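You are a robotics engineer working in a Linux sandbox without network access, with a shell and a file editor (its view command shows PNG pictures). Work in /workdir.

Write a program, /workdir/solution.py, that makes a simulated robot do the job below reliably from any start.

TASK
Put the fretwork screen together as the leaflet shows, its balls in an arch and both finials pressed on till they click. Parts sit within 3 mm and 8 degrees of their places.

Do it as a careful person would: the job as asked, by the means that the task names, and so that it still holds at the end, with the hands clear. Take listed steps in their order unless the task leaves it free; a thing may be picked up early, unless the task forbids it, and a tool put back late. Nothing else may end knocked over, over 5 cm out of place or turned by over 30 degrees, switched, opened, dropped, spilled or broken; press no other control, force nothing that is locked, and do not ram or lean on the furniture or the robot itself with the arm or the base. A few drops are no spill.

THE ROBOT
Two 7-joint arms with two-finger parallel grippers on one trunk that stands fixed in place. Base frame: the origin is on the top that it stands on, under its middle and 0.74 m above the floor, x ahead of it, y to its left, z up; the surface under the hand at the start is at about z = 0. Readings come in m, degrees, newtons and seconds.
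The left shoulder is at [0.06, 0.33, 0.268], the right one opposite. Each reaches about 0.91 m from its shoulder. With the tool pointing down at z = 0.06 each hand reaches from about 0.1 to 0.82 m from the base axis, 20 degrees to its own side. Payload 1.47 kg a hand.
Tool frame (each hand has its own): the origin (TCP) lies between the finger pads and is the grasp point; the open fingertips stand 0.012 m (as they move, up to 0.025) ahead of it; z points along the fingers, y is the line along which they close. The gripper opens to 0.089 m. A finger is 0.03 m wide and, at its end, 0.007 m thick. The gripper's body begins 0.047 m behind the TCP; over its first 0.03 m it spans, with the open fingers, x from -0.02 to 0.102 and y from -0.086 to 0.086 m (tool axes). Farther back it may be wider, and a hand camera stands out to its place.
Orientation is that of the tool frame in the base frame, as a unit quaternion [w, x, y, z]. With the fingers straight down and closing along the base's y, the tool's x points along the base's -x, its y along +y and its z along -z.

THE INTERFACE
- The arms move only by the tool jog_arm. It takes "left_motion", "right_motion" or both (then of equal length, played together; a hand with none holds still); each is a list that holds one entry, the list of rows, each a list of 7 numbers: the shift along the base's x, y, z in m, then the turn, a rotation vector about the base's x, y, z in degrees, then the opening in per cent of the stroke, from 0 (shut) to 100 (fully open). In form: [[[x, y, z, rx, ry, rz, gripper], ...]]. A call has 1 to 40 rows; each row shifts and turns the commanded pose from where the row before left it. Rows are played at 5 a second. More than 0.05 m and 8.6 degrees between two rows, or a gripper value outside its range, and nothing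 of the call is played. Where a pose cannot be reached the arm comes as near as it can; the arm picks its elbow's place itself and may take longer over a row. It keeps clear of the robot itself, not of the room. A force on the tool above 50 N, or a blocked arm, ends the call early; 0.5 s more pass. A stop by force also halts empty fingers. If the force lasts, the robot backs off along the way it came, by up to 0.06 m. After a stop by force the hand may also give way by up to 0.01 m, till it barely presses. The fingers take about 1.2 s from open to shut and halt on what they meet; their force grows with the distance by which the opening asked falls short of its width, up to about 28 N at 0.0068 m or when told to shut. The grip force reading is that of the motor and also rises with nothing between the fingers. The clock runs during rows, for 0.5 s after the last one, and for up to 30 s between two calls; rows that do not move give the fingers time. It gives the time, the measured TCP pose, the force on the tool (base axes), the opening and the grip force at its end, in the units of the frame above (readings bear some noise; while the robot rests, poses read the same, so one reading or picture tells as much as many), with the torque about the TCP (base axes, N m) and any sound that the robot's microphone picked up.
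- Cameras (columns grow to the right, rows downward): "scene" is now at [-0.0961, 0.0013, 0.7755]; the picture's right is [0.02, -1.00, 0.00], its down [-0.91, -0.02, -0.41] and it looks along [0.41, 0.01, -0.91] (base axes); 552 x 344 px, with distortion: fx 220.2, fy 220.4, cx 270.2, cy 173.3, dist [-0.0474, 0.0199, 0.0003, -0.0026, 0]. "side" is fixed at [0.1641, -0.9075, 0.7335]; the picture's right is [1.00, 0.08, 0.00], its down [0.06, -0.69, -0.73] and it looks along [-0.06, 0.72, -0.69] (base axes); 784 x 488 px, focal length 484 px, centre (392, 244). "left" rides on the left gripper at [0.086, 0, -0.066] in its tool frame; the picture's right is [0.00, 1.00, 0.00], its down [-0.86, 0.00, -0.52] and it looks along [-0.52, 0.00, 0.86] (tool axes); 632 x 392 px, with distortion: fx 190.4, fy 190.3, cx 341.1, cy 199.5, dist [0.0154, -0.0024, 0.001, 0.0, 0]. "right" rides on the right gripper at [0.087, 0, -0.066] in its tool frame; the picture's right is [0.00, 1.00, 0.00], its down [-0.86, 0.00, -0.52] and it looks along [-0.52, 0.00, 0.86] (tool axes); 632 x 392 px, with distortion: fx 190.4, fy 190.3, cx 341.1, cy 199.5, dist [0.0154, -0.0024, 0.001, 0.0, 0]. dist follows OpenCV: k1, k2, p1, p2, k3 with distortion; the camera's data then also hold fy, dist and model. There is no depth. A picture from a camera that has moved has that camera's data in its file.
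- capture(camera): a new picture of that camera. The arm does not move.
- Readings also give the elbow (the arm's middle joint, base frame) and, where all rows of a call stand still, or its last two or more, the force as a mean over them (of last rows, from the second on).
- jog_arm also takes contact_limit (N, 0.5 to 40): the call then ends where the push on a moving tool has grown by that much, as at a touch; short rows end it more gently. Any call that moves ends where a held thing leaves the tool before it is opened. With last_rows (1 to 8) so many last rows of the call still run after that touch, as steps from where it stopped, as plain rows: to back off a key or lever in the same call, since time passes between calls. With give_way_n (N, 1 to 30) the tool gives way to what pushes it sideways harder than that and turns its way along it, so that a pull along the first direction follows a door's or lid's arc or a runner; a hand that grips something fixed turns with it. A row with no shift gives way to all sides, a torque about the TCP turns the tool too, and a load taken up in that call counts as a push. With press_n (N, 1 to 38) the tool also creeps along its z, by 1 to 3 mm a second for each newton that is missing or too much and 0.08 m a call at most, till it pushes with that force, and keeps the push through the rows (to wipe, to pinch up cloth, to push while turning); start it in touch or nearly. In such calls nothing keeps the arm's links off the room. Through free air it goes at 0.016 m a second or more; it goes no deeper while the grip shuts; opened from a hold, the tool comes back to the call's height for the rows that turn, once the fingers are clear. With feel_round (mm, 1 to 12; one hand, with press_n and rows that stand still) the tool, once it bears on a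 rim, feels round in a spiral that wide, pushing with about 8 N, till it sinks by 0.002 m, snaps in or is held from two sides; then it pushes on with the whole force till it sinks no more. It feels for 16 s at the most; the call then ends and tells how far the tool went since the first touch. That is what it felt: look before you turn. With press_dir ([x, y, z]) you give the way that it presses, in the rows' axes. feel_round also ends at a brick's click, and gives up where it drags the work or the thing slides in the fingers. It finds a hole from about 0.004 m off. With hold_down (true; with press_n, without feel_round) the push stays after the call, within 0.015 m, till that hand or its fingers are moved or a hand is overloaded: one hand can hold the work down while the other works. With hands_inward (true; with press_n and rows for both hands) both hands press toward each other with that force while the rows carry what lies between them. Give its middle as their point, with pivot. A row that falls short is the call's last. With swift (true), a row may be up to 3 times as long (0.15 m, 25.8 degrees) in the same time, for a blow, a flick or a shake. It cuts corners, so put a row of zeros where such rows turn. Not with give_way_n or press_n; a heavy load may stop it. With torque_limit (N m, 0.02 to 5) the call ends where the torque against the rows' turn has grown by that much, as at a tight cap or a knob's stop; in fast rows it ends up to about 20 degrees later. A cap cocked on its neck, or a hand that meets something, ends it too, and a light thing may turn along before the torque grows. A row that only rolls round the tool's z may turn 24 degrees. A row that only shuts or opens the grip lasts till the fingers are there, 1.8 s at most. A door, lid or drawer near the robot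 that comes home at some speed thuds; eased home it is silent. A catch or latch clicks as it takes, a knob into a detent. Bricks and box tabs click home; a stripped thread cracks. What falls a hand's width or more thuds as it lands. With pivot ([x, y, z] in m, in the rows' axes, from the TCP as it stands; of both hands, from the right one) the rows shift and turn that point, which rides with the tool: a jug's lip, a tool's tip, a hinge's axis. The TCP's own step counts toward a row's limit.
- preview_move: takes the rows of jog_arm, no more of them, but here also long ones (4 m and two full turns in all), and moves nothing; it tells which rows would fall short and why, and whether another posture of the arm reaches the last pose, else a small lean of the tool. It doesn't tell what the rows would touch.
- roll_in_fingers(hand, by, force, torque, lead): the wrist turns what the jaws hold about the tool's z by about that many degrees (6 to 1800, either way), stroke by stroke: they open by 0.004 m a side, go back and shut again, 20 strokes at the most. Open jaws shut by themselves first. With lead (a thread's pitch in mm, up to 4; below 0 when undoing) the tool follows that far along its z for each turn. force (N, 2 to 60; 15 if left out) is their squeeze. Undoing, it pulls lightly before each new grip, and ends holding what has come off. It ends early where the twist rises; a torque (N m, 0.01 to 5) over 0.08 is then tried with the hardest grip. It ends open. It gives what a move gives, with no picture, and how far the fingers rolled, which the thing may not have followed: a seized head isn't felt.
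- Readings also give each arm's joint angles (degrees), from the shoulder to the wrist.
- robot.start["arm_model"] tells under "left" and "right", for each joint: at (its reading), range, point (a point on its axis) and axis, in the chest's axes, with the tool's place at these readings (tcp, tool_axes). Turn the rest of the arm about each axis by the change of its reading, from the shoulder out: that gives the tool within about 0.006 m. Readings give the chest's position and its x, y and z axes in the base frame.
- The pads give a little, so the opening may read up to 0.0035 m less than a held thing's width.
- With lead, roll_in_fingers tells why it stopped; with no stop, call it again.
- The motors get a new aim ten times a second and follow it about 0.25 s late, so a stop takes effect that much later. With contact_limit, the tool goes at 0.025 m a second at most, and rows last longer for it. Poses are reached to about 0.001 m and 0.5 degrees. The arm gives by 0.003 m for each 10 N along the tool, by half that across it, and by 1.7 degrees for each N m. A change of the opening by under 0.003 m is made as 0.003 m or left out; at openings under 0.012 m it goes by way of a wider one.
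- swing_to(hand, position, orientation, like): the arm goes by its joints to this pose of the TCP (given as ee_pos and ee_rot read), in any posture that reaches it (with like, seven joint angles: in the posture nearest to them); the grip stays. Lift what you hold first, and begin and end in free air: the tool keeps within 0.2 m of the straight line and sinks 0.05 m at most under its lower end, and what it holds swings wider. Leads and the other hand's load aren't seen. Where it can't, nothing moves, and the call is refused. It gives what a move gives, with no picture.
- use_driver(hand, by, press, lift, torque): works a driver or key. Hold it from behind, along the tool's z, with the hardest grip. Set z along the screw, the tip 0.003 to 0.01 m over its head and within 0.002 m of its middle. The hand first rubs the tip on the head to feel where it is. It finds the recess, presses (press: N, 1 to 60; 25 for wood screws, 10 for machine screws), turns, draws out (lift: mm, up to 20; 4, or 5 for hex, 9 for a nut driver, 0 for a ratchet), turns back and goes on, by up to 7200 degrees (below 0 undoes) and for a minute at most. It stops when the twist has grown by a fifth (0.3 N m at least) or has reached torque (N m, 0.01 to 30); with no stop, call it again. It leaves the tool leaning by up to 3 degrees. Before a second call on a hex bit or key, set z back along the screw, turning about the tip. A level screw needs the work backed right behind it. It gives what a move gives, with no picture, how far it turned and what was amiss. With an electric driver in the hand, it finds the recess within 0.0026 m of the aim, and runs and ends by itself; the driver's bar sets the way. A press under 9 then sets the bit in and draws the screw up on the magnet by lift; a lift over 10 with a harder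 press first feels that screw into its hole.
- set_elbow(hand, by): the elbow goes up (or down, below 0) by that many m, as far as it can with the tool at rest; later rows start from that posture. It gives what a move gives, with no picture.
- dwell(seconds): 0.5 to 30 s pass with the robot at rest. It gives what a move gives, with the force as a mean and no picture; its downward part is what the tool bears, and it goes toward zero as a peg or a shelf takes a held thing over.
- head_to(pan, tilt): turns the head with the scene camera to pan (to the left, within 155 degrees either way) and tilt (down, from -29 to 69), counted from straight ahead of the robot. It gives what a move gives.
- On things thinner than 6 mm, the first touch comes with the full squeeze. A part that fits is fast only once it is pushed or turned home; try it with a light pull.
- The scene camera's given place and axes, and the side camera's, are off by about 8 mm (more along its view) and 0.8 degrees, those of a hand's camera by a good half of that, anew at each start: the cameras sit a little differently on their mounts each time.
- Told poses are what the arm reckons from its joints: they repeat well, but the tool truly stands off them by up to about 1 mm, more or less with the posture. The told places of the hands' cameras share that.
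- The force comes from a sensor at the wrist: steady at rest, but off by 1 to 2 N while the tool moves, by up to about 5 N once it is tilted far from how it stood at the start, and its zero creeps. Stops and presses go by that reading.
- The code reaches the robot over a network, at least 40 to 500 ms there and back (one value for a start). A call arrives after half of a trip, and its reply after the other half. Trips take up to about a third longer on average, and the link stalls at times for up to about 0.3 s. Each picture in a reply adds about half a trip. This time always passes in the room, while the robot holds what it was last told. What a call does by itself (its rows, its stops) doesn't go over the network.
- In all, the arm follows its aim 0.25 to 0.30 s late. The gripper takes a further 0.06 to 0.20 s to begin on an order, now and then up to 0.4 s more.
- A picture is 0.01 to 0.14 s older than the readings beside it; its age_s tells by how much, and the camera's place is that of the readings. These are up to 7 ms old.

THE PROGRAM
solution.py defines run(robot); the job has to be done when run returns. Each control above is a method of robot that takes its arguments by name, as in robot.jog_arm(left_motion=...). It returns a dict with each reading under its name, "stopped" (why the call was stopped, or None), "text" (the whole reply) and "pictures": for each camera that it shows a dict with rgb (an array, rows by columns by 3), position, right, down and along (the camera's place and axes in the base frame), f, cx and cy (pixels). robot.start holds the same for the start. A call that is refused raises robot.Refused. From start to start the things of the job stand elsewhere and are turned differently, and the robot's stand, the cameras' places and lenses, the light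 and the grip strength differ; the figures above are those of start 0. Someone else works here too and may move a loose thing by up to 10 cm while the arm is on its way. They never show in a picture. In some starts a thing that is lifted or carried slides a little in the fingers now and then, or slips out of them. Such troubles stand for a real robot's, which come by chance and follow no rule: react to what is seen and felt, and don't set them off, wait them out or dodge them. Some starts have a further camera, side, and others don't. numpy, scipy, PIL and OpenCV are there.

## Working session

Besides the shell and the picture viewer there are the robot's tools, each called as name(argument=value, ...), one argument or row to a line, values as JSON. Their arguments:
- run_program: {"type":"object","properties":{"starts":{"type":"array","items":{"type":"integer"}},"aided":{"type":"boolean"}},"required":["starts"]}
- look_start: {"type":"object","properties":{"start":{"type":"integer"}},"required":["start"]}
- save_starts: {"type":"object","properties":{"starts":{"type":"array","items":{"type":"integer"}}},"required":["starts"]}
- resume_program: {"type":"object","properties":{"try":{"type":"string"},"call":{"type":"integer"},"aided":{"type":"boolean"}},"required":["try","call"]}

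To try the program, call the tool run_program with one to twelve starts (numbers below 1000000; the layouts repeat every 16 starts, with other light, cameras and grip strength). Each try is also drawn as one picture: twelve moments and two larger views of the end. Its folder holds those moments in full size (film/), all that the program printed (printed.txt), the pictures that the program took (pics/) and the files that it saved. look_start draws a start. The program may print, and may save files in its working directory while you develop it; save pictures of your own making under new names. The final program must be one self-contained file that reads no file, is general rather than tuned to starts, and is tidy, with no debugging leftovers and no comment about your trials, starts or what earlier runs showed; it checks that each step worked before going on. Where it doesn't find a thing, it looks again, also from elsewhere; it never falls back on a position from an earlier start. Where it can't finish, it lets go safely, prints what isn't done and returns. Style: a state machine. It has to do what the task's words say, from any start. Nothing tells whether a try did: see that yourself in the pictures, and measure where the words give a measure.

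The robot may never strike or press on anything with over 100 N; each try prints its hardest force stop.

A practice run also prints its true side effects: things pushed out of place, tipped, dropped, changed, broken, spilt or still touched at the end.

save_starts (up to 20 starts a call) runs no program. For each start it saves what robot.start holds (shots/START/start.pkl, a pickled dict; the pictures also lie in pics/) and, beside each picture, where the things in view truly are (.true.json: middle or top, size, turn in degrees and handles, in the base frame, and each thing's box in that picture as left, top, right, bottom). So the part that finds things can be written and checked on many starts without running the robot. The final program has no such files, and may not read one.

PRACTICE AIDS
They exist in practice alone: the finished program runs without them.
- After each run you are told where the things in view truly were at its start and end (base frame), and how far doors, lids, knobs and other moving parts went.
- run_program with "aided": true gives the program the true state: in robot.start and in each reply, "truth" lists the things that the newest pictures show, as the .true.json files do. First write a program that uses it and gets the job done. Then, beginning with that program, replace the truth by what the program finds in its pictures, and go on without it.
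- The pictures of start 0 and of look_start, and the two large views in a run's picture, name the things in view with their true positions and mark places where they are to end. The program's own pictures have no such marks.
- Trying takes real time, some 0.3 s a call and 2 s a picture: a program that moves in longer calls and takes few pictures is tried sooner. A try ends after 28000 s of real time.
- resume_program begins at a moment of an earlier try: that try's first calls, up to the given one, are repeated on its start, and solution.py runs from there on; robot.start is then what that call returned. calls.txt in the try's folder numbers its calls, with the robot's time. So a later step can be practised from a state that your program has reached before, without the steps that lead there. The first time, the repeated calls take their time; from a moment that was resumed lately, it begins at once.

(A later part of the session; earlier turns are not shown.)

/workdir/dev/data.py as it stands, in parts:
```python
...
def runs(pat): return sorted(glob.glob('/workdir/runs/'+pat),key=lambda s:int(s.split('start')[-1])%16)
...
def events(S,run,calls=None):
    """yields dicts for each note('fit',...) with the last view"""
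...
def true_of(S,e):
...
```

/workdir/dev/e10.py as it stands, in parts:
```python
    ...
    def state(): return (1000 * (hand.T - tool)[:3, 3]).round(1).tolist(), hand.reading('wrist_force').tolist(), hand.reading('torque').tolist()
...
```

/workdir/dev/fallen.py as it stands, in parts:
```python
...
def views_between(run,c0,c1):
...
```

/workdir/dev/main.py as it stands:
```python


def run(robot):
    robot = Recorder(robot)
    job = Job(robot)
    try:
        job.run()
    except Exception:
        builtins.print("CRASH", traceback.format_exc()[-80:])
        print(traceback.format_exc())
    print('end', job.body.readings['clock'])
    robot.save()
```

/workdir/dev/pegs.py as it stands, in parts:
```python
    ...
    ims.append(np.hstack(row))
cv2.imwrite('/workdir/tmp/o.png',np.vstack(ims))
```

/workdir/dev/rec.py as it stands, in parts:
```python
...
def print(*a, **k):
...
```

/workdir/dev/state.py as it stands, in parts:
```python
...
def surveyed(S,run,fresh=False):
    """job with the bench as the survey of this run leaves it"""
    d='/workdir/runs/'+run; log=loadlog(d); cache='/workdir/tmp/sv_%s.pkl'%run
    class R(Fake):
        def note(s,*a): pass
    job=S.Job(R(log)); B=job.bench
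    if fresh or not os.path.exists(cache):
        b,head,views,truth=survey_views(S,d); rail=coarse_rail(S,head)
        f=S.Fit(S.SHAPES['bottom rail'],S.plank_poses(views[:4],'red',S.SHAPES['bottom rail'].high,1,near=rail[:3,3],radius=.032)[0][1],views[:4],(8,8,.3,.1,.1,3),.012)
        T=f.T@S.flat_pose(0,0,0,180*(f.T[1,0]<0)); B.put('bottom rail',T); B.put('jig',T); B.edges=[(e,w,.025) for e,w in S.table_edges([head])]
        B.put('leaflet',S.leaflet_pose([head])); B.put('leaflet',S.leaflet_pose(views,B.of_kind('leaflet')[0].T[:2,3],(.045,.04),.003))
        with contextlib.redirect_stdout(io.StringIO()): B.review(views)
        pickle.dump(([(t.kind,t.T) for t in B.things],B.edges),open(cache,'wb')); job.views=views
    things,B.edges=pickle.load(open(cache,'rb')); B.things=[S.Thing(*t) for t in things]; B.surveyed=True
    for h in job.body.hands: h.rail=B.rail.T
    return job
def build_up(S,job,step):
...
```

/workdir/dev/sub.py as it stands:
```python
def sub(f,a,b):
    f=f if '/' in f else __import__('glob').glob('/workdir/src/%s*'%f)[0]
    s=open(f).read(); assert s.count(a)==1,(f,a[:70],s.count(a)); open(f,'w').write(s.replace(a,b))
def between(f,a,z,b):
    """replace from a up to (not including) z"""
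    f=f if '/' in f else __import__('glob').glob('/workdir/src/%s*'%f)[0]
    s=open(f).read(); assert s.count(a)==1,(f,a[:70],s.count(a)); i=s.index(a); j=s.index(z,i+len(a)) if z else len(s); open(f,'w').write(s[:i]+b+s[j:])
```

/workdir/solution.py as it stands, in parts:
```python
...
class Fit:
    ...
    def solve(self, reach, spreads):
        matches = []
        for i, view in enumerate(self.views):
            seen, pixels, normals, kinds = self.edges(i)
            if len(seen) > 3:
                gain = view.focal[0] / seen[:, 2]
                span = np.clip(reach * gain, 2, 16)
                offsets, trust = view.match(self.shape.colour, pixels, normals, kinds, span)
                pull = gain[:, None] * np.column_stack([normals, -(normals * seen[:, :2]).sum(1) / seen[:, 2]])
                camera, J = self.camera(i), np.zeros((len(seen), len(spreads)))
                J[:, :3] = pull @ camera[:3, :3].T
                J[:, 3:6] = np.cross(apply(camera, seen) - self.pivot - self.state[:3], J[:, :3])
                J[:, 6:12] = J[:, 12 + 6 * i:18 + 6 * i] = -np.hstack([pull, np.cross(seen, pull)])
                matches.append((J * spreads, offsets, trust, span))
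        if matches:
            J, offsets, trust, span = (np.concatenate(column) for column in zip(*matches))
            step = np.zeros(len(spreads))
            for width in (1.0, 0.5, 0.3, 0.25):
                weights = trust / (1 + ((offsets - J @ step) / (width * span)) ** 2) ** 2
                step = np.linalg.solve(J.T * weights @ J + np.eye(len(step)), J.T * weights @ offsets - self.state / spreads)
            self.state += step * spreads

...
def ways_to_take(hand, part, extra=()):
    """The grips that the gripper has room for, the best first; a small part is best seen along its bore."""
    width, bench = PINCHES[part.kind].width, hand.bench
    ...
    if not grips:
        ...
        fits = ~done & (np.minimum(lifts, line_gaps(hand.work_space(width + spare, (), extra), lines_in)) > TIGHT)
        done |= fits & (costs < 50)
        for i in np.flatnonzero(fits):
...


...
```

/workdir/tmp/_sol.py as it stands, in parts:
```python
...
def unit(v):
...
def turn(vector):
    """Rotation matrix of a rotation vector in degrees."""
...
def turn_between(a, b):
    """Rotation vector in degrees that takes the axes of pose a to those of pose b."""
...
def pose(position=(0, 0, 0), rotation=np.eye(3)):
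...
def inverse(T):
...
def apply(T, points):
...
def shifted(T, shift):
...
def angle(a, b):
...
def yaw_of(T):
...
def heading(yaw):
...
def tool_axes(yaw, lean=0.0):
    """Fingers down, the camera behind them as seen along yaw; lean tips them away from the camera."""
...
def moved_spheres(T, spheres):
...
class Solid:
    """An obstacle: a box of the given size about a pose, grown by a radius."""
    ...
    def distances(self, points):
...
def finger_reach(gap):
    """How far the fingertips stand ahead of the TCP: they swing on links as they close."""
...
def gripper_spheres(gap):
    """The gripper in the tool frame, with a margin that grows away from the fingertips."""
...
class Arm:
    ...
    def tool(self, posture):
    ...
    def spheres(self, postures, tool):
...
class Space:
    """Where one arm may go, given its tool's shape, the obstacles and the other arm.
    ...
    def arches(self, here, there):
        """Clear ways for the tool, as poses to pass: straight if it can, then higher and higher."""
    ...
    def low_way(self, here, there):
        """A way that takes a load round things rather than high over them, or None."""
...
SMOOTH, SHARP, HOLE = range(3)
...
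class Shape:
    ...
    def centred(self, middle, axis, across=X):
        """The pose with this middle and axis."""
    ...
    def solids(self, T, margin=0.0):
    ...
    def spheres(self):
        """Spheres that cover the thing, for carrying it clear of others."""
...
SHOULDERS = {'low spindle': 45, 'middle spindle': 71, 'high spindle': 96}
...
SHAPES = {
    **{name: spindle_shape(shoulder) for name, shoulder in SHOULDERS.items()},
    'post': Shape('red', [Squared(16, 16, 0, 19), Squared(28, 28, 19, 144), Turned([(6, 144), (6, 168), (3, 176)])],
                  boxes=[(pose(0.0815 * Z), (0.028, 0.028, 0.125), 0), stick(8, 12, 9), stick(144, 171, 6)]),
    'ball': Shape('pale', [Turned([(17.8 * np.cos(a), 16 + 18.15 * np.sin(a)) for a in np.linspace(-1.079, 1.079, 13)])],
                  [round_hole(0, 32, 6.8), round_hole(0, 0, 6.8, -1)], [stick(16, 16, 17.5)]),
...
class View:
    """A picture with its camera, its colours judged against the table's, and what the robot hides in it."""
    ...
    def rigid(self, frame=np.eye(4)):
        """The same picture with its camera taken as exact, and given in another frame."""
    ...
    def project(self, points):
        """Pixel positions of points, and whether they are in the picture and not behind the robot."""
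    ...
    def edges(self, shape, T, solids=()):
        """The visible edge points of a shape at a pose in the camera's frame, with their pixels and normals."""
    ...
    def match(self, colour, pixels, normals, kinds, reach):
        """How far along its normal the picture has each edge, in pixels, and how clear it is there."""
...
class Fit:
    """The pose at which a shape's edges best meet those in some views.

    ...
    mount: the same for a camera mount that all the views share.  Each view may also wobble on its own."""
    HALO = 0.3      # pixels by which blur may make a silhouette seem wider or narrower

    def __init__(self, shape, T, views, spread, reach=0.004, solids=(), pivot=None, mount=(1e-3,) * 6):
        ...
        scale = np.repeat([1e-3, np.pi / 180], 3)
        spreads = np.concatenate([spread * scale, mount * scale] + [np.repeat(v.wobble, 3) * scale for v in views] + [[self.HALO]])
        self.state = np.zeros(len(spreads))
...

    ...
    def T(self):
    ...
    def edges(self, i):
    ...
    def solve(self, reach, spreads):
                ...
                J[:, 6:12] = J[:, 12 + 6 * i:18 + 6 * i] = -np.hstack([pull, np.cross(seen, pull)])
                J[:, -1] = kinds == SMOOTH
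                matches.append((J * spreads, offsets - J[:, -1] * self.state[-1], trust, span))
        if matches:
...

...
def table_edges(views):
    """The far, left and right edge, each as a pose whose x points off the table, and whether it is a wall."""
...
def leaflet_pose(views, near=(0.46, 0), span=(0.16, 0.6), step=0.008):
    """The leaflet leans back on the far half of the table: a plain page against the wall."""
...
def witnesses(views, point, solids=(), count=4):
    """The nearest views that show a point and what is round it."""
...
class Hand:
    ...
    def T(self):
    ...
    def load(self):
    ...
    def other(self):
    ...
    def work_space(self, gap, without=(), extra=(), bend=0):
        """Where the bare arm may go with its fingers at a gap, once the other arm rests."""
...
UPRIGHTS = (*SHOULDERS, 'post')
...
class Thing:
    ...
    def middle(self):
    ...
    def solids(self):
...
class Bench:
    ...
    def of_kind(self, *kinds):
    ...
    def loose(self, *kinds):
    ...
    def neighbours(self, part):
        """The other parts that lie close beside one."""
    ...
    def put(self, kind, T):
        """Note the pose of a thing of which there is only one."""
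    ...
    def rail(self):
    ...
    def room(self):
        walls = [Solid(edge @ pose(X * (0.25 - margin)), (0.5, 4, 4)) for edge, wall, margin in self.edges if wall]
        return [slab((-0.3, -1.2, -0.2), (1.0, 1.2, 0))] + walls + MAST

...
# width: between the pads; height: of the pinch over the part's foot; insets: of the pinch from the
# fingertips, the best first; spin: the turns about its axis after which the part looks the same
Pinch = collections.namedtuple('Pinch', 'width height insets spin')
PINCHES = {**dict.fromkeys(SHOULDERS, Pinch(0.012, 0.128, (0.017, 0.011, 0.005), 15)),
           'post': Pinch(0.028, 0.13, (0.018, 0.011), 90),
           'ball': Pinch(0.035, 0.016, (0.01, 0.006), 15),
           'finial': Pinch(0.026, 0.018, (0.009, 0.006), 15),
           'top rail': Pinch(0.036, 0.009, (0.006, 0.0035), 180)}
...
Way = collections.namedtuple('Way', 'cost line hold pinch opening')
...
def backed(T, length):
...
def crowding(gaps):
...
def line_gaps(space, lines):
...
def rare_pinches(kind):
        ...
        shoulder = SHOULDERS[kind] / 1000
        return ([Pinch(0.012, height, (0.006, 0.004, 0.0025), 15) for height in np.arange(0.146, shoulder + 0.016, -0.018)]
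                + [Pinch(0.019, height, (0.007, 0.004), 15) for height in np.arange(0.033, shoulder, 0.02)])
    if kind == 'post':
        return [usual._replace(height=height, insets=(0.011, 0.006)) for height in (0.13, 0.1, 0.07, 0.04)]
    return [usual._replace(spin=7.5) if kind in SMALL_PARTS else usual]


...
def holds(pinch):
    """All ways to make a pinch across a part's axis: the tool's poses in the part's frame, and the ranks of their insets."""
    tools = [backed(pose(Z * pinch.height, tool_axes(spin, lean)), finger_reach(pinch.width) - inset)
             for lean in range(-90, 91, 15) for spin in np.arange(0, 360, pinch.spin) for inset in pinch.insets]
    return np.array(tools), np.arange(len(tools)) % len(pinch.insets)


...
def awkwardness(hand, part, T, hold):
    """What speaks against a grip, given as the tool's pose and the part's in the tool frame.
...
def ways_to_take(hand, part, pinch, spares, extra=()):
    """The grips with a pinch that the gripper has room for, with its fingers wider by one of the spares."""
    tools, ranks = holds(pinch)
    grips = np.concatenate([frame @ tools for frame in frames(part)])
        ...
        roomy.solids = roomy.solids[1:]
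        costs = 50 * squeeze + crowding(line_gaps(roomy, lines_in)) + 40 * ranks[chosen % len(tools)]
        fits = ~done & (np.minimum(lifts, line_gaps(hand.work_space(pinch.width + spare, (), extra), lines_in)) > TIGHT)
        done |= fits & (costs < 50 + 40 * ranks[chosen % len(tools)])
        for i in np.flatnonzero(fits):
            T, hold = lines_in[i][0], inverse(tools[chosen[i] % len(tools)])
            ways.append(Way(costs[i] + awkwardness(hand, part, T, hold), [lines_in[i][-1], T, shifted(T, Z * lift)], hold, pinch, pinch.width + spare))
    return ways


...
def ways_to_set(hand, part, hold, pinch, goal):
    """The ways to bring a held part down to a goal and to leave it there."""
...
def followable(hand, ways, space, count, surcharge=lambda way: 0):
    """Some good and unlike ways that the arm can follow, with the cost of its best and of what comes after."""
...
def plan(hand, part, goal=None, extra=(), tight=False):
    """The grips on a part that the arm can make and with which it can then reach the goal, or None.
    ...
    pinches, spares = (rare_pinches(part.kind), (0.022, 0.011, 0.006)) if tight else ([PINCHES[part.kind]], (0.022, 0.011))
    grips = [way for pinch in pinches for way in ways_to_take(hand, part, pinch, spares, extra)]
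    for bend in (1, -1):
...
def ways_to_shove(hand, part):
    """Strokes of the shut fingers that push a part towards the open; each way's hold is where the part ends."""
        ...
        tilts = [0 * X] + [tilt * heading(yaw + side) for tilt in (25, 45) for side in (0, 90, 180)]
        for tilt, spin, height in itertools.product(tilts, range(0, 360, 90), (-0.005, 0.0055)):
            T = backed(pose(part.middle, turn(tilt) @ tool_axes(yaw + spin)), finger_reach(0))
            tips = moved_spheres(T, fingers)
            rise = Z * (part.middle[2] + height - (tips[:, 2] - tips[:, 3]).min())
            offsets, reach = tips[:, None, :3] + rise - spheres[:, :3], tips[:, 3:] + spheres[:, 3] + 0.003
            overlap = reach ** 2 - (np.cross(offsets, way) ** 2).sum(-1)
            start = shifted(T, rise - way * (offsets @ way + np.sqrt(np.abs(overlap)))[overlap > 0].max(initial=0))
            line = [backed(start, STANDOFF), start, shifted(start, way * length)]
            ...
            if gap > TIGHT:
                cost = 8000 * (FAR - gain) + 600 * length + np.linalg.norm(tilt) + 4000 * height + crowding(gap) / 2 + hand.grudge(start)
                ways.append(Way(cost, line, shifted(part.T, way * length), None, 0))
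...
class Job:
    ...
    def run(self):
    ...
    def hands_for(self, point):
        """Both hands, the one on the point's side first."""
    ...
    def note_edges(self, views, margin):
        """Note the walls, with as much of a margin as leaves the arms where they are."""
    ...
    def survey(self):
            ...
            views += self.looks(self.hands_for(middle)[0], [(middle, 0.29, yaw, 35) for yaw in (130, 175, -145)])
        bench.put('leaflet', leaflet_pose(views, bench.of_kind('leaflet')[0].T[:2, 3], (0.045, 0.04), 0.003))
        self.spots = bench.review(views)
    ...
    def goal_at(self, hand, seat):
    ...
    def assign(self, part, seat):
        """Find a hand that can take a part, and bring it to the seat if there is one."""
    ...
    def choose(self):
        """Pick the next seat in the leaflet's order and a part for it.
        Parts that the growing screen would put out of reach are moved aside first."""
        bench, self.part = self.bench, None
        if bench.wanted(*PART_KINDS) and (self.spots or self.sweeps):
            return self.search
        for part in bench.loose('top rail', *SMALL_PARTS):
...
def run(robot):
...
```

```bash
cd /workdir/dev; python3 - <<'E'
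from sub import *
sub('60','''        walls = [Solid(edge @ pose(X * (0.25 - margin)), (0.5, 4, 4)) for edge, wall, margin in self.edges if wall]
''','''        """The table, the walls and the mast; low down, fingers may feel their way a little past the table's edge."""
        walls = [Solid(edge @ pose((0.25 + back - margin, 0, 1 + foot)), (0.5, 4, 2))
                 for edge, wall, margin in self.edges if wall for back, foot in ((0, 0.05), (0.015, -0.2))]
''')
sub('80','''        bench.put('leaflet', leaflet_pose(views, bench.of_kind''','''        self.note_edges(views, 0)
        bench.put('leaflet', leaflet_pose(views, bench.of_kind''')
sub('/workdir/dev/state.py',"B.edges=[(e,w,.025) for e,w in S.table_edges([head])]","B.edges=[(e,w,0) for e,w in S.table_edges(views)]")
E
rm ../tmp/sv_*; cat > lie.py <<'E'
from state import *
import sys,time
S=__import__('build').load()
def lying(kind,x,y,yaw):
    sh=S.SHAPES[kind]; ax=S.unit(S.heading(float(yaw))-S.Z*.038*(kind=='low spindle'))
    return sh.centred(np.array([x,y,{'post':.014,'low spindle':.0087}.get(kind,.01)]),ax,S.Z)
def attempt(run,kind,x,y,yaw,built=0):
    job=surveyed(S,run); B=job.bench; job.use=lambda hand:hand
    if kind=='post': build_up(S,job,1)
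    p=B.loose(kind)[0]; p.T=lying(kind,x,y,yaw)
    for seat in [s for s in B.seats if s.step==0 and s.kind!=kind and not s.part][:built]:
        q=B.loose(seat.kind)[0]; q.T=B.rail.T@seat.place; q.seat=seat; seat.part=q
    seat=[s for s in B.seats if s.kind==kind][0]; t=time.time(); msg=''
    for how,s in (('direct',seat),('aside',None)):
        h=job.assign(p,s)
        if h:
            w=min(job.plan.ways,key=lambda w:w.cost); msg='%s %s n%d cost %.0f pinch %s lean %.0f inset %.4f open %.3f'%(how,h.side,len(job.plan.ways),w.cost,np.round(w.pinch[:2],3),S.angle(w.hold[:3,2],-S.Z),S.finger_reach(w.pinch.width)-S.apply(w.hold,S.Z*w.pinch.height)[2],w.opening); break
    else:
        msg='NONE nb %s'%[n.kind for n in B.neighbours(p)]
        for h in job.hands_for(p.middle):
            all_=S.ways_to_shove(h,p); ways=S.followable(h,all_,h.work_space(0),9)[0]
            if ways: w=min(ways,key=lambda w:w.cost); msg+=' shove %s %d/%d cost %.0f by %s z %s'%(h.side,len(ways),len(all_),w.cost,(w.hold-p.T)[:2,3].round(3),w.line[1][:3,2].round(2)); break
    print(run[-6:],kind,x,y,yaw,'->',msg,'%.0fs'%(time.time()-t),flush=True)
if __name__=='__main__':
    attempt('022_start6','low spindle',.4335,-.0703,69,2)
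    attempt('022_start6','middle spindle',.629,.02,77,2)
    attempt('022_start7','middle spindle',.11,.391,-60,2)
    for yaw in (0,90,180,270): attempt('022_start6','high spindle',.33,.0,yaw,4)
    attempt('022_start6','post',.33,.0,40)
    attempt('022_start6','middle spindle',.2395,-.1,90,2)
E
time python3 lie.py
```

```text
start6 low spindle 0.4335 -0.0703 69 -> direct right n2 cost 319 pinch [0.012 0.074] lean 90 inset 0.0060 open 0.034 1s
start6 middle spindle 0.629 0.02 77 -> NONE nb [] 6s
start7 middle spindle 0.11 0.391 -60 -> NONE nb [] 5s
start6 high spindle 0.33 0.0 0 -> direct right n2 cost 280 pinch [0.012 0.128] lean 75 inset 0.0050 open 0.034 0s
start6 high spindle 0.33 0.0 90 -> direct right n2 cost 280 pinch [0.012 0.128] lean 75 inset 0.0050 open 0.034 0s
start6 high spindle 0.33 0.0 180 -> direct right n2 cost 280 pinch [0.012 0.128] lean 75 inset 0.0050 open 0.034 0s
start6 high spindle 0.33 0.0 270 -> direct right n2 cost 280 pinch [0.012 0.128] lean 75 inset 0.0050 open 0.034 0s
start6 post 0.33 0.0 40 -> direct right n2 cost 449 pinch [0.028 0.13 ] lean 90 inset 0.0110 open 0.050 0s
start6 middle spindle 0.2395 -0.1 90 -> NONE nb ['ball'] shove right 8/20 cost 171 by [0.078 0.045] z [ 0.21 -0.37 -0.91] 3s
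real	1m34.910s
user	2m2.836s
sys	0m0.354s
```

```bash
cd /workdir/dev; python3 - <<'E'
from sub import *
sub('70','''        for tilt, spin, height in itertools.product(tilts, range(0, 360, 90), (-0.005, 0.0055)):
            T = backed(pose(part.middle, turn(tilt) @ tool_axes(yaw + spin)), finger_reach(0))''','''        offsets = (0, -0.05, 0.05) if part.kind in UPRIGHTS and abs(along @ way) < 0.7 else (0,)
        for tilt, spin, height, offset in itertools.product(tilts, range(0, 360, 90), (-0.005, 0.0055), offsets):
            T = backed(pose(part.middle + offset * along, turn(tilt) @ tool_axes(yaw + spin)), finger_reach(0))''')
sub('70','''            offsets, reach = tips[:, None, :3] + rise - spheres[:, :3], tips[:, 3:] + spheres[:, 3] + 0.003
            overlap = reach ** 2 - (np.cross(offsets, way) ** 2).sum(-1)
            start = shifted(T, rise - way * (offsets @ way + np.sqrt(np.abs(overlap)))[overlap > 0].max(initial=0))''','''            apart, reach = tips[:, None, :3] + rise - spheres[:, :3], tips[:, 3:] + spheres[:, 3] + 0.003
            overlap = reach ** 2 - (np.cross(apart, way) ** 2).sum(-1)
            start = shifted(T, rise - way * (apart @ way + np.sqrt(np.abs(overlap)))[overlap > 0].max(initial=0))''')
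sub('70',"600 * length + np.linalg.norm(tilt)","600 * (length + abs(offset)) + np.linalg.norm(tilt)")
from lie import *
from block import why
attempt('022_start6','middle spindle',.629,.02,77,2)
attempt('022_start7','middle spindle',.11,.391,-60,2)
job=surveyed(S,'022_start7'); print([(t.kind,t.middle[:2].round(2).tolist(),round(S.yaw_of(t.T))) for t in job.bench.things if t.middle[1]>.25])
from fallen import *
views,truth=views_between('022_start7',203,214); v=S.witnesses(views,np.array([.11,.391,.01]))
cv2.imwrite('/workdir/tmp/o.png',np.vstack([x.rgb[...,::-1] for x in v[:2]]))
E
```

```text
start6 middle spindle 0.629 0.02 77 -> NONE nb [] 9s
start7 middle spindle 0.11 0.391 -60 -> NONE nb [] shove left 2/14 cost 401 by [0.02  0.035] z [ 0.61 -0.35 -0.71] 3s
[('post', [0.23, 0.44], -23), ('low spindle', [0.26, 0.51], -1), ('high spindle', [0.15, 0.46], -3), ('post', [0.28, 0.58], 157), ('middle spindle', [0.22, 0.62], -1), ('middle spindle', [0.2, 0.57], 0), ('low spindle', [0.17, 0.51], -1), ('block', [0.22, 0.52], 67)]
```

View /workdir/tmp/o.png

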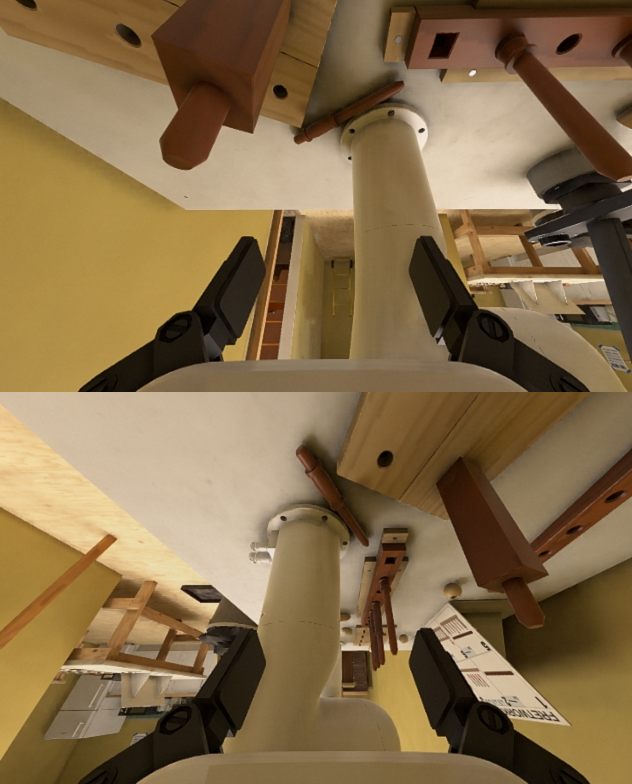

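```bash
cd /workdir/dev; python3 - <<'E'
from sub import *
sub('70','''# fingertips, the best first; spin: the turns about its axis after which the part looks the same
Pinch = collections.namedtuple('Pinch', 'width height insets spin')''','''# fingertips, the best first; spin: the turns about its axis after which the part looks the same;
# side: how far from the middle of the pads towards their corner
Pinch = collections.namedtuple('Pinch', 'width height insets spin side', defaults=[0])''')
sub('70','''        return ([Pinch(0.012, height, (0.006, 0.004, 0.0025), 15) for height in np.arange(0.146, shoulder + 0.016, -0.018)]
''','''        return ([Pinch(0.012, height, (0.003,) if side else (0.006, 0.004, 0.0025), 15, side)
                 for height in np.arange(0.146, shoulder + 0.016, -0.018) for side in (0, -0.01, 0.01)]
''')
sub('70','''        return [usual._replace(height=height, insets=(0.011, 0.006)) for height in (0.13, 0.1, 0.07, 0.04)]''',
'''        return [Pinch(0.028, height, (0.011, 0.006), 90, side) for height in (0.13, 0.1, 0.07, 0.04) for side in (0, -0.008, 0.008)]''')
sub('70','''    tools = [backed(pose(Z * pinch.height, tool_axes(spin, lean)), finger_reach(pinch.width) - inset)''','''    tools = [pose(Z * pinch.height, tool_axes(spin, lean)) @ pose((pinch.side, 0, inset - finger_reach(pinch.width)))''')
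sub('70','''    grips = [way for pinch in pinches for way''','''    grips = [way for pinch in pinches if not (goal and pinch.side) for way''')
sub('70',"costs = 50 * squeeze + crowding(line_gaps(roomy, lines_in)) + 40 * ranks[chosen % len(tools)]","costs = 50 * squeeze + crowding(line_gaps(roomy, lines_in))")
sub('70',"done |= fits & (costs < 50 + 40 * ranks[chosen % len(tools)])","done |= fits & (costs < 50)")
sub('70','''            T, hold = lines_in[i][0], inverse(tools[chosen[i] % len(tools)])
            ways.append(Way(costs[i] + awkwardness(hand, part, T, hold), [''','''            T, hold, rank = lines_in[i][0], inverse(tools[chosen[i] % len(tools)]), chosen[i] % len(pinch.insets)
            cost = costs[i] + awkwardness(hand, part, T, hold) + 40 * rank + 15000 * abs(pinch.side)
            ways.append(Way(cost, [''')
sub('70','''    tools, ranks = holds(pinch)''','''    tools = holds(pinch)''')
sub('70','''the tool's poses in the part's frame, and the ranks of their insets."""
    tools = [''','''the tool's poses in the part's frame."""
    return np.array([''')
sub('70','''             for lean in range(-90, 91, 15) for spin in np.arange(0, 360, pinch.spin) for inset in pinch.insets]
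    return np.array(tools), np.arange(len(tools)) % len(pinch.insets)
''','''                     for lean in range(-90, 91, 15) for spin in np.arange(0, 360, pinch.spin) for inset in pinch.insets])
''')
from lie import *
attempt('022_start7','middle spindle',.11,.391,-60,2)
job=surveyed(S,'022_start6'); B=job.bench; p=B.loose('middle spindle')[0]; p.T=lying(p.kind,.629,.02,77); h=job.body.hands[0]
print(len(S.ways_to_shove(h,p)))
T=S.backed(S.pose((.634,-.03,.008),S.turn(45*S.heading(257.))@S.tool_axes(167+90)),S.finger_reach(0)); print(T[:3,2].round(2))
sp=S.moved_spheres(T,S.gripper_spheres(0))
for s in B.room()[:3]+B.of_kind('leaflet')[0].solids(): g=s.distances(sp[:,:3])-sp[:,3]; print(g.min().round(4),S.gripper_spheres(0)[g.argmin()].round(3))
E
```

```text
start7 middle spindle 0.11 0.391 -60 -> NONE nb [] shove left 2/14 cost 401 by [0.02  0.035] z [ 0.61 -0.35 -0.71] 3s
0
[ 0.69 -0.16 -0.71]
0.004 [-0.012 -0.004  0.021  0.004]
-0.0036 [ 0.     0.044 -0.042  0.013]
0.0024 [0.012 0.004 0.021 0.004]
0.1272 [-0.044  0.016 -0.094  0.024]
```

```bash
cd /workdir/dev; python3 - <<'E'
from sub import *
sub('60',"((0, 0.05), (0.015, -0.2))","((0, 0.09), (0.015, -0.2))")
from lie import *
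attempt('022_start6','middle spindle',.629,.02,77,2)
attempt('022_start6','middle spindle',.615,.1,90,2)
attempt('022_start6','high spindle',.3,.49,0,2)
E
cat > halo.py <<'E'
from data import *
import sys,collections
S=__import__('build').load()
res=collections.defaultdict(list)
for d in runs('022_*')[:5]:
    for e in events(S,d):
        if e['tag'] not in('hold',) : continue
        t=true_of(S,e); v=e['view']
        if not t or np.linalg.norm(S.apply(e['T'],S.SHAPES[e['kind']].middle)-t['centre'])>.006: continue
        kind=e['kind']; hold=S.inverse(v.tool)@e['extra'][0]; sh=S.SHAPES[kind]
        if S.apply(e['T'],sh.middle)[2]<{'ball':.18,'finial':.2,'top rail':.19}.get(kind,.13): continue
        spread=(1.0,.7,1.0)+{'ball':(4,4,4),'finial':(3,5,3)}.get(kind,(.4,1.2,.4))
        for halo in (1e-3,.3,1.):
            S.Fit.HALO=halo
            f=S.Fit(sh,hold,[v.rigid(v.tool)],spread,.004,pivot=S.apply(hold,S.Z*S.PINCHES[kind].height))
            err=1000*(S.apply(v.tool@f.T,sh.middle)-t['centre']); x=S.unit(v.tool[:3,0]*[1,1,0])
            res[kind.split()[-1],halo].append((err@x,err@np.cross(S.Z,x),err[2],f.state[-1],f.quality))
for k,v in sorted(res.items()): print(k,len(v),'mean',np.mean(v,0).round(2),'sd',np.std(v,0).round(2))
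E
python3 halo.py
```

```text
start6 middle spindle 0.629 0.02 77 -> NONE nb [] 8s
start6 middle spindle 0.615 0.1 90 -> NONE nb [] shove left 2/4 cost 211 by [-0.04  0.  ] z [ 0.71 -0.   -0.71] 4s
start6 high spindle 0.3 0.49 0 -> NONE nb [] shove left 1/1 cost 281 by [-0.035 -0.02 ] z [-0.35  0.61 -0.71] 4s
('ball', 0.001) 67 mean [ 0.14 -0.55  0.46  0.    0.58] sd [0.59 0.38 0.54 0.   0.09]
('ball', 0.3) 67 mean [ 0.12 -0.55  0.42  0.02  0.58] sd [0.57 0.38 0.54 0.05 0.09]
('ball', 1.0) 67 mean [ 0.1  -0.55  0.38  0.05  0.58] sd [0.55 0.38 0.56 0.12 0.09]
('finial', 0.001) 7 mean [ 0.12 -0.16  0.35  0.    0.59] sd [0.31 0.45 0.61 0.   0.09]
('finial', 0.3) 7 mean [ 0.07 -0.16  0.36  0.03  0.59] sd [0.26 0.46 0.6  0.06 0.09]
('finial', 1.0) 7 mean [ 0.09 -0.17  0.39  0.14  0.61] sd [0.3  0.47 0.59 0.16 0.06]
('post', 0.001) 23 mean [-0.49  0.06 -0.28 -0.    0.73] sd [0.4  0.41 0.48 0.   0.05]
('post', 0.3) 23 mean [-0.46  0.05 -0.26 -0.01  0.73] sd [0.44 0.4  0.5  0.06 0.05]
('post', 1.0) 23 mean [-0.45  0.06 -0.25 -0.02  0.73] sd [0.47 0.41 0.51 0.09 0.05]
('rail', 0.001) 4 mean [ 0.37 -0.64 -0.32 -0.    0.65] sd [0.92 0.62 0.54 0.   0.02]
('rail', 0.3) 4 mean [ 0.88 -0.58  0.19 -0.25  0.66] sd [0.57 0.59 0.21 0.02 0.03]
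('rail', 1.0) 4 mean [ 1.06 -0.57  0.32 -0.42  0.66] sd [0.46 0.59 0.25 0.05 0.03]
('spindle', 0.001) 31 mean [-1.2  -0.1  -1.08 -0.    0.67] sd [0.95 0.64 0.59 0.   0.04]
('spindle', 0.3) 31 mean [-1.03 -0.09 -0.97 -0.13  0.67] sd [0.95 0.64 0.6  0.09 0.04]
('spindle', 1.0) 31 mean [-0.97 -0.09 -0.9  -0.19  0.67] sd [0.96 0.64 0.57 0.11 0.05]
```

```bash
cd /workdir/dev; cat > resid.py <<'E'
from data import *
import sys,collections,os
S=__import__('build').load()
cache='/workdir/tmp/sp.pkl'
if not os.path.exists(cache):
  out=[]
  for d in runs('022_*'):
    for e in events(S,d):
        if e['tag']!='hold' or 'spindle' not in e['kind']: continue
        t=true_of(S,e); v=e['view']; sh=S.SHAPES[e['kind']]
        if not t or np.linalg.norm(S.apply(e['T'],sh.middle)-t['centre'])>.006 or t['centre'][2]<.13: continue
        v=v.rigid(); v.flows={}; v.masks={'red':v.masks['red']}; v.rgb=None
        out.append((e['kind'],v.__dict__,e['T'],e['extra'][0],t))
  pickle.dump(out,open(cache,'wb'))
def load():
    for kind,dct,T,prior,t in pickle.load(open(cache,'rb')):
        v=S.View.__new__(S.View); v.__dict__.update(dct); yield kind,v,T,prior,t
if __name__=='__main__':
  R=collections.defaultdict(list); P=[]
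  for kind,v,T,prior,t in load():
    sh=S.SHAPES[kind]; x=S.unit(v.tool[:3,0]*[1,1,0]); f=lambda T:(lambda e:(e@x,e[2]))(1000*(S.apply(T,sh.middle)-t['centre']))
    P.append((*f(prior),*f(T),t['tilt'],S.angle(T[:3,2],S.Z),1000*(T[:3,3]-prior[:3,3])@x))
    seen,px,n,k=v.edges(sh,S.inverse(v.T)@T); off,tr=v.match('red',px,n,k,np.full(len(px),2.5))
    loc=S.apply(S.inverse(T)@v.T,seen); ax=S.unit(v.project(S.apply(T,[0,0,.02]))[0]-v.project(S.apply(T,[0,0,0]))[0])
    for p,o,w,nn,s,kk in zip(loc,off,tr,n,seen,k):
        z=p[2]*1000; shl=S.SHOULDERS[kind]; c=nn@ax
        key=('z%03d'%(round(z/5)*5) if z<27 else 's%+d'%round(z-shl) if abs(z-shl)<5 else 'belly' if z<shl else 'shaft', 'side' if abs(c)<.5 else 'up' if c>0 else 'down',int(kk))
        if w>.4: R[key].append(o)
  print('prior x,z  fit x,z  true tilt, fit tilt, foot moved x',np.mean(P,0).round(2),np.std(P,0).round(2))
  for k,v in sorted(R.items()):
    if len(v)>40: print(k,len(v),round(np.median(v),2))
E
python3 resid.py
```

```text
prior x,z  fit x,z  true tilt, fit tilt, foot moved x [-1.12 -0.94 -1.27 -0.97  0.43  0.47 -0.08] [0.9  0.5  0.91 0.56 0.68 0.27 1.02]
('belly', 'side', 0) 794 0.04
('s+0', 'down', 1) 225 -0.05
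('s+0', 'side', 0) 141 -0.47
('s+0', 'up', 0) 141 -0.44
('s+1', 'side', 0) 72 0.39
('s+4', 'side', 0) 65 0.06
('s-2', 'side', 0) 56 -0.28
('s-4', 'down', 0) 124 -0.02
('s-4', 'side', 0) 49 -0.25
('s-5', 'down', 0) 232 -0.03
('s-5', 'side', 0) 72 -0.44
('shaft', 'side', 0) 1221 -0.21
('shaft', 'up', 0) 88 0.17
('z000', 'down', 0) 227 0.27
('z000', 'side', 0) 117 0.15
('z005', 'side', 0) 116 0.6
('z020', 'down', 0) 451 -0.26
('z020', 'side', 0) 246 -0.25
('z025', 'down', 1) 358 -0.43
('z025', 'side', 0) 372 -0.45
```

```bash
cd /workdir/dev; python3 - <<'E'
from sub import *
sub('30',''' + [[self.HALO]])''',''')''')
sub('30','''    HALO = 0.3      # pixels by which blur may make a silhouette seem wider or narrower
''','')
sub('30','''                J[:, -1] = kinds == SMOOTH
                matches.append((J * spreads, offsets - J[:, -1] * self.state[-1], trust, span))''','''                matches.append((J * spreads, offsets, trust, span))''')
sub('80','''        bench, self.part = self.bench, None
''','''        bench, self.part = self.bench, None
        self.body.robot.note('bench', [(t.kind, t.T, t.seat and bench.seats.index(t.seat)) for t in bench.things], bench.edges)  # DEV
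''')
E
cat > low.py <<'E'
from state import *
import time
S=__import__('build').load()
for run in ('022_start6','022_start7','022_start0'):
    job=surveyed(S,run); B=job.bench; job.use=lambda h:h; job.spots=[]; job.sweeps=[]; out=[]
    for p in B.loose('top rail',*S.SMALL_PARTS): p.stays_in_reach=True
    for i in range(10):
        st=job.choose(); h=[h for h in job.hands_for(job.part.middle)][0]
        if not job.seat: break
        w=min(job.plan.ways,key=lambda w:w.cost); B.things.remove(job.part); h.part,h.hold=job.part,w.hold
        ws=S.followable(h,S.ways_to_set(h,job.part,w.hold,w.pinch,job.goal_at(h,job.seat)),h.work_space(w.pinch.width),9)[0]
        there=min(ws,key=lambda x:x.cost+np.linalg.norm(S.turn_between(x.line[0],w.line[2]))).line[0]
        sp=S.Space(h.arm,np.vstack([S.gripper_spheres(w.pinch.width),h.load]),B.solids(),h.other.spheres(),0); t=time.time()
        lo=sp.low_way(w.line[2],there); ar=next(sp.arches(w.line[2],there),None)
        out.append('%s %s/%s n%s %.1fs'%(job.part.kind[:4],lo and round(max(T[2,3] for T in lo),2),ar and round(max(T[2,3] for T in ar),2),lo and len(lo),time.time()-t))
        p=job.part; p.T=B.rail.T@job.seat.place; p.seat=job.seat; job.seat.part=p; B.things.append(p); h.part=None
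    print(run,' | '.join(out))
E
python3 low.py; cd ..; python3 dev/build.py dev/rec.py dev/main.py; cat dev/summ.py | head -40
```

```text
022_start6 high 0.22/0.22 n1 0.0s | low  0.22/0.37 n2 0.1s | low  0.22/0.37 n2 0.1s | midd 0.22/0.37 n2 0.1s | midd 0.22/0.37 n2 0.1s | post 0.22/0.31 n2 0.0s | post 0.22/0.22 n1 0.0s | ball 0.21/0.36 n3 1.3s | ball 0.22/0.22 n3 0.1s | ball 0.22/0.26 n3 0.3s
022_start7 high 0.22/0.31 n3 0.6s | low  None/0.37 nNone 1.4s | low  0.22/0.37 n2 0.1s | midd 0.22/0.37 n3 0.7s | midd 0.22/0.37 n3 0.3s | post 0.22/0.37 n2 0.1s | post 0.22/0.22 n1 0.0s | ball 0.22/0.22 n2 0.1s | ball 0.22/0.22 n3 0.1s | ball 0.22/0.26 n3 0.1s
022_start0 high 0.22/0.22 n1 0.0s | low  0.22/0.37 n2 0.0s | low  0.22/0.31 n2 0.1s | midd 0.22/0.37 n2 0.1s | midd 0.22/0.37 n2 0.1s | post 0.22/0.31 n2 0.0s | post 0.22/0.26 n2 0.0s | ball 0.21/0.21 n3 0.1s | ball 0.22/0.22 n3 0.3s | ball 0.22/0.26 n3 0.2s
"""short report of runs: python3 dev/summ.py '022_*'"""
import sys,glob,re,os
for d in sorted(glob.glob('/workdir/runs/'+sys.argv[1]),key=lambda s:(s.split('_')[0],int(s.split('start')[-1])%16)):
    if not os.path.exists(d+'/out.txt'): print(d,'no out'); continue
    L=open(d+'/out.txt').read().split('\n'); ev=[]; st=''
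    for l in L:
        if l.startswith('=='):
            m=re.match(r"== (\w+) (?:\('([\w ]+)'.*\)|None).* call (\d+)",l); st=m.group(3); 
            if m.group(1) in('put_aside','search'): ev.append(m.group(1)[:3]+st)
        elif l.startswith('Setback'): ev.append('[%s %s]'%(st,l[9:60].replace('the ','')))
        elif 'RIM' in l: ev.append('RIM'+st)
        elif 'SLID' in l: ev.append('slid'+st)
        elif 'heard' in l and 'snap' not in l: ev.append(l.split()[-1]+st)
        elif 'refused' in l: ev.append('ref'+st)
        elif 'Error' in l: ev.append(l[:100])
    out=[]
    for e in ev:
        if out and out[-1][0]==e: out[-1][1]+=1
        else: out.append([e,1])
    ev=[e+('x%d'%n if n>1 else '') for e,n in out]; N=int(sys.argv[2]) if len(sys.argv)>2 else 14
    print(d.split('/')[-1],[l[:60] for l in L if l.startswith(('Not done','The screen'))],L[-2],'|',' '.join(ev[:N]),'...%d'%len(ev) if len(ev)>N else '')
```

```bash
cd /workdir; wc -l src/*.py solution.py; python3 dev/build.py dev/rec.py dev/main.py; python3 -c "import ast;ast.parse(open('solution.py').read())"; ls runs | tail -12
```

```text
   166 src/00_head.py
   284 src/10_arm.py
   160 src/20_shapes.py
   227 src/30_vision.py
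   200 src/40_find.py
   288 src/50_hand.py
   310 src/60_bench.py
   398 src/70_handling.py
   323 src/80_job.py
  2411 solution.py
  4767 total
020_start0
021_start0
022_start0
022_start1
022_start2
022_start3
022_start4
022_start6
022_start7
022_start9
023_start1
023_start2
```

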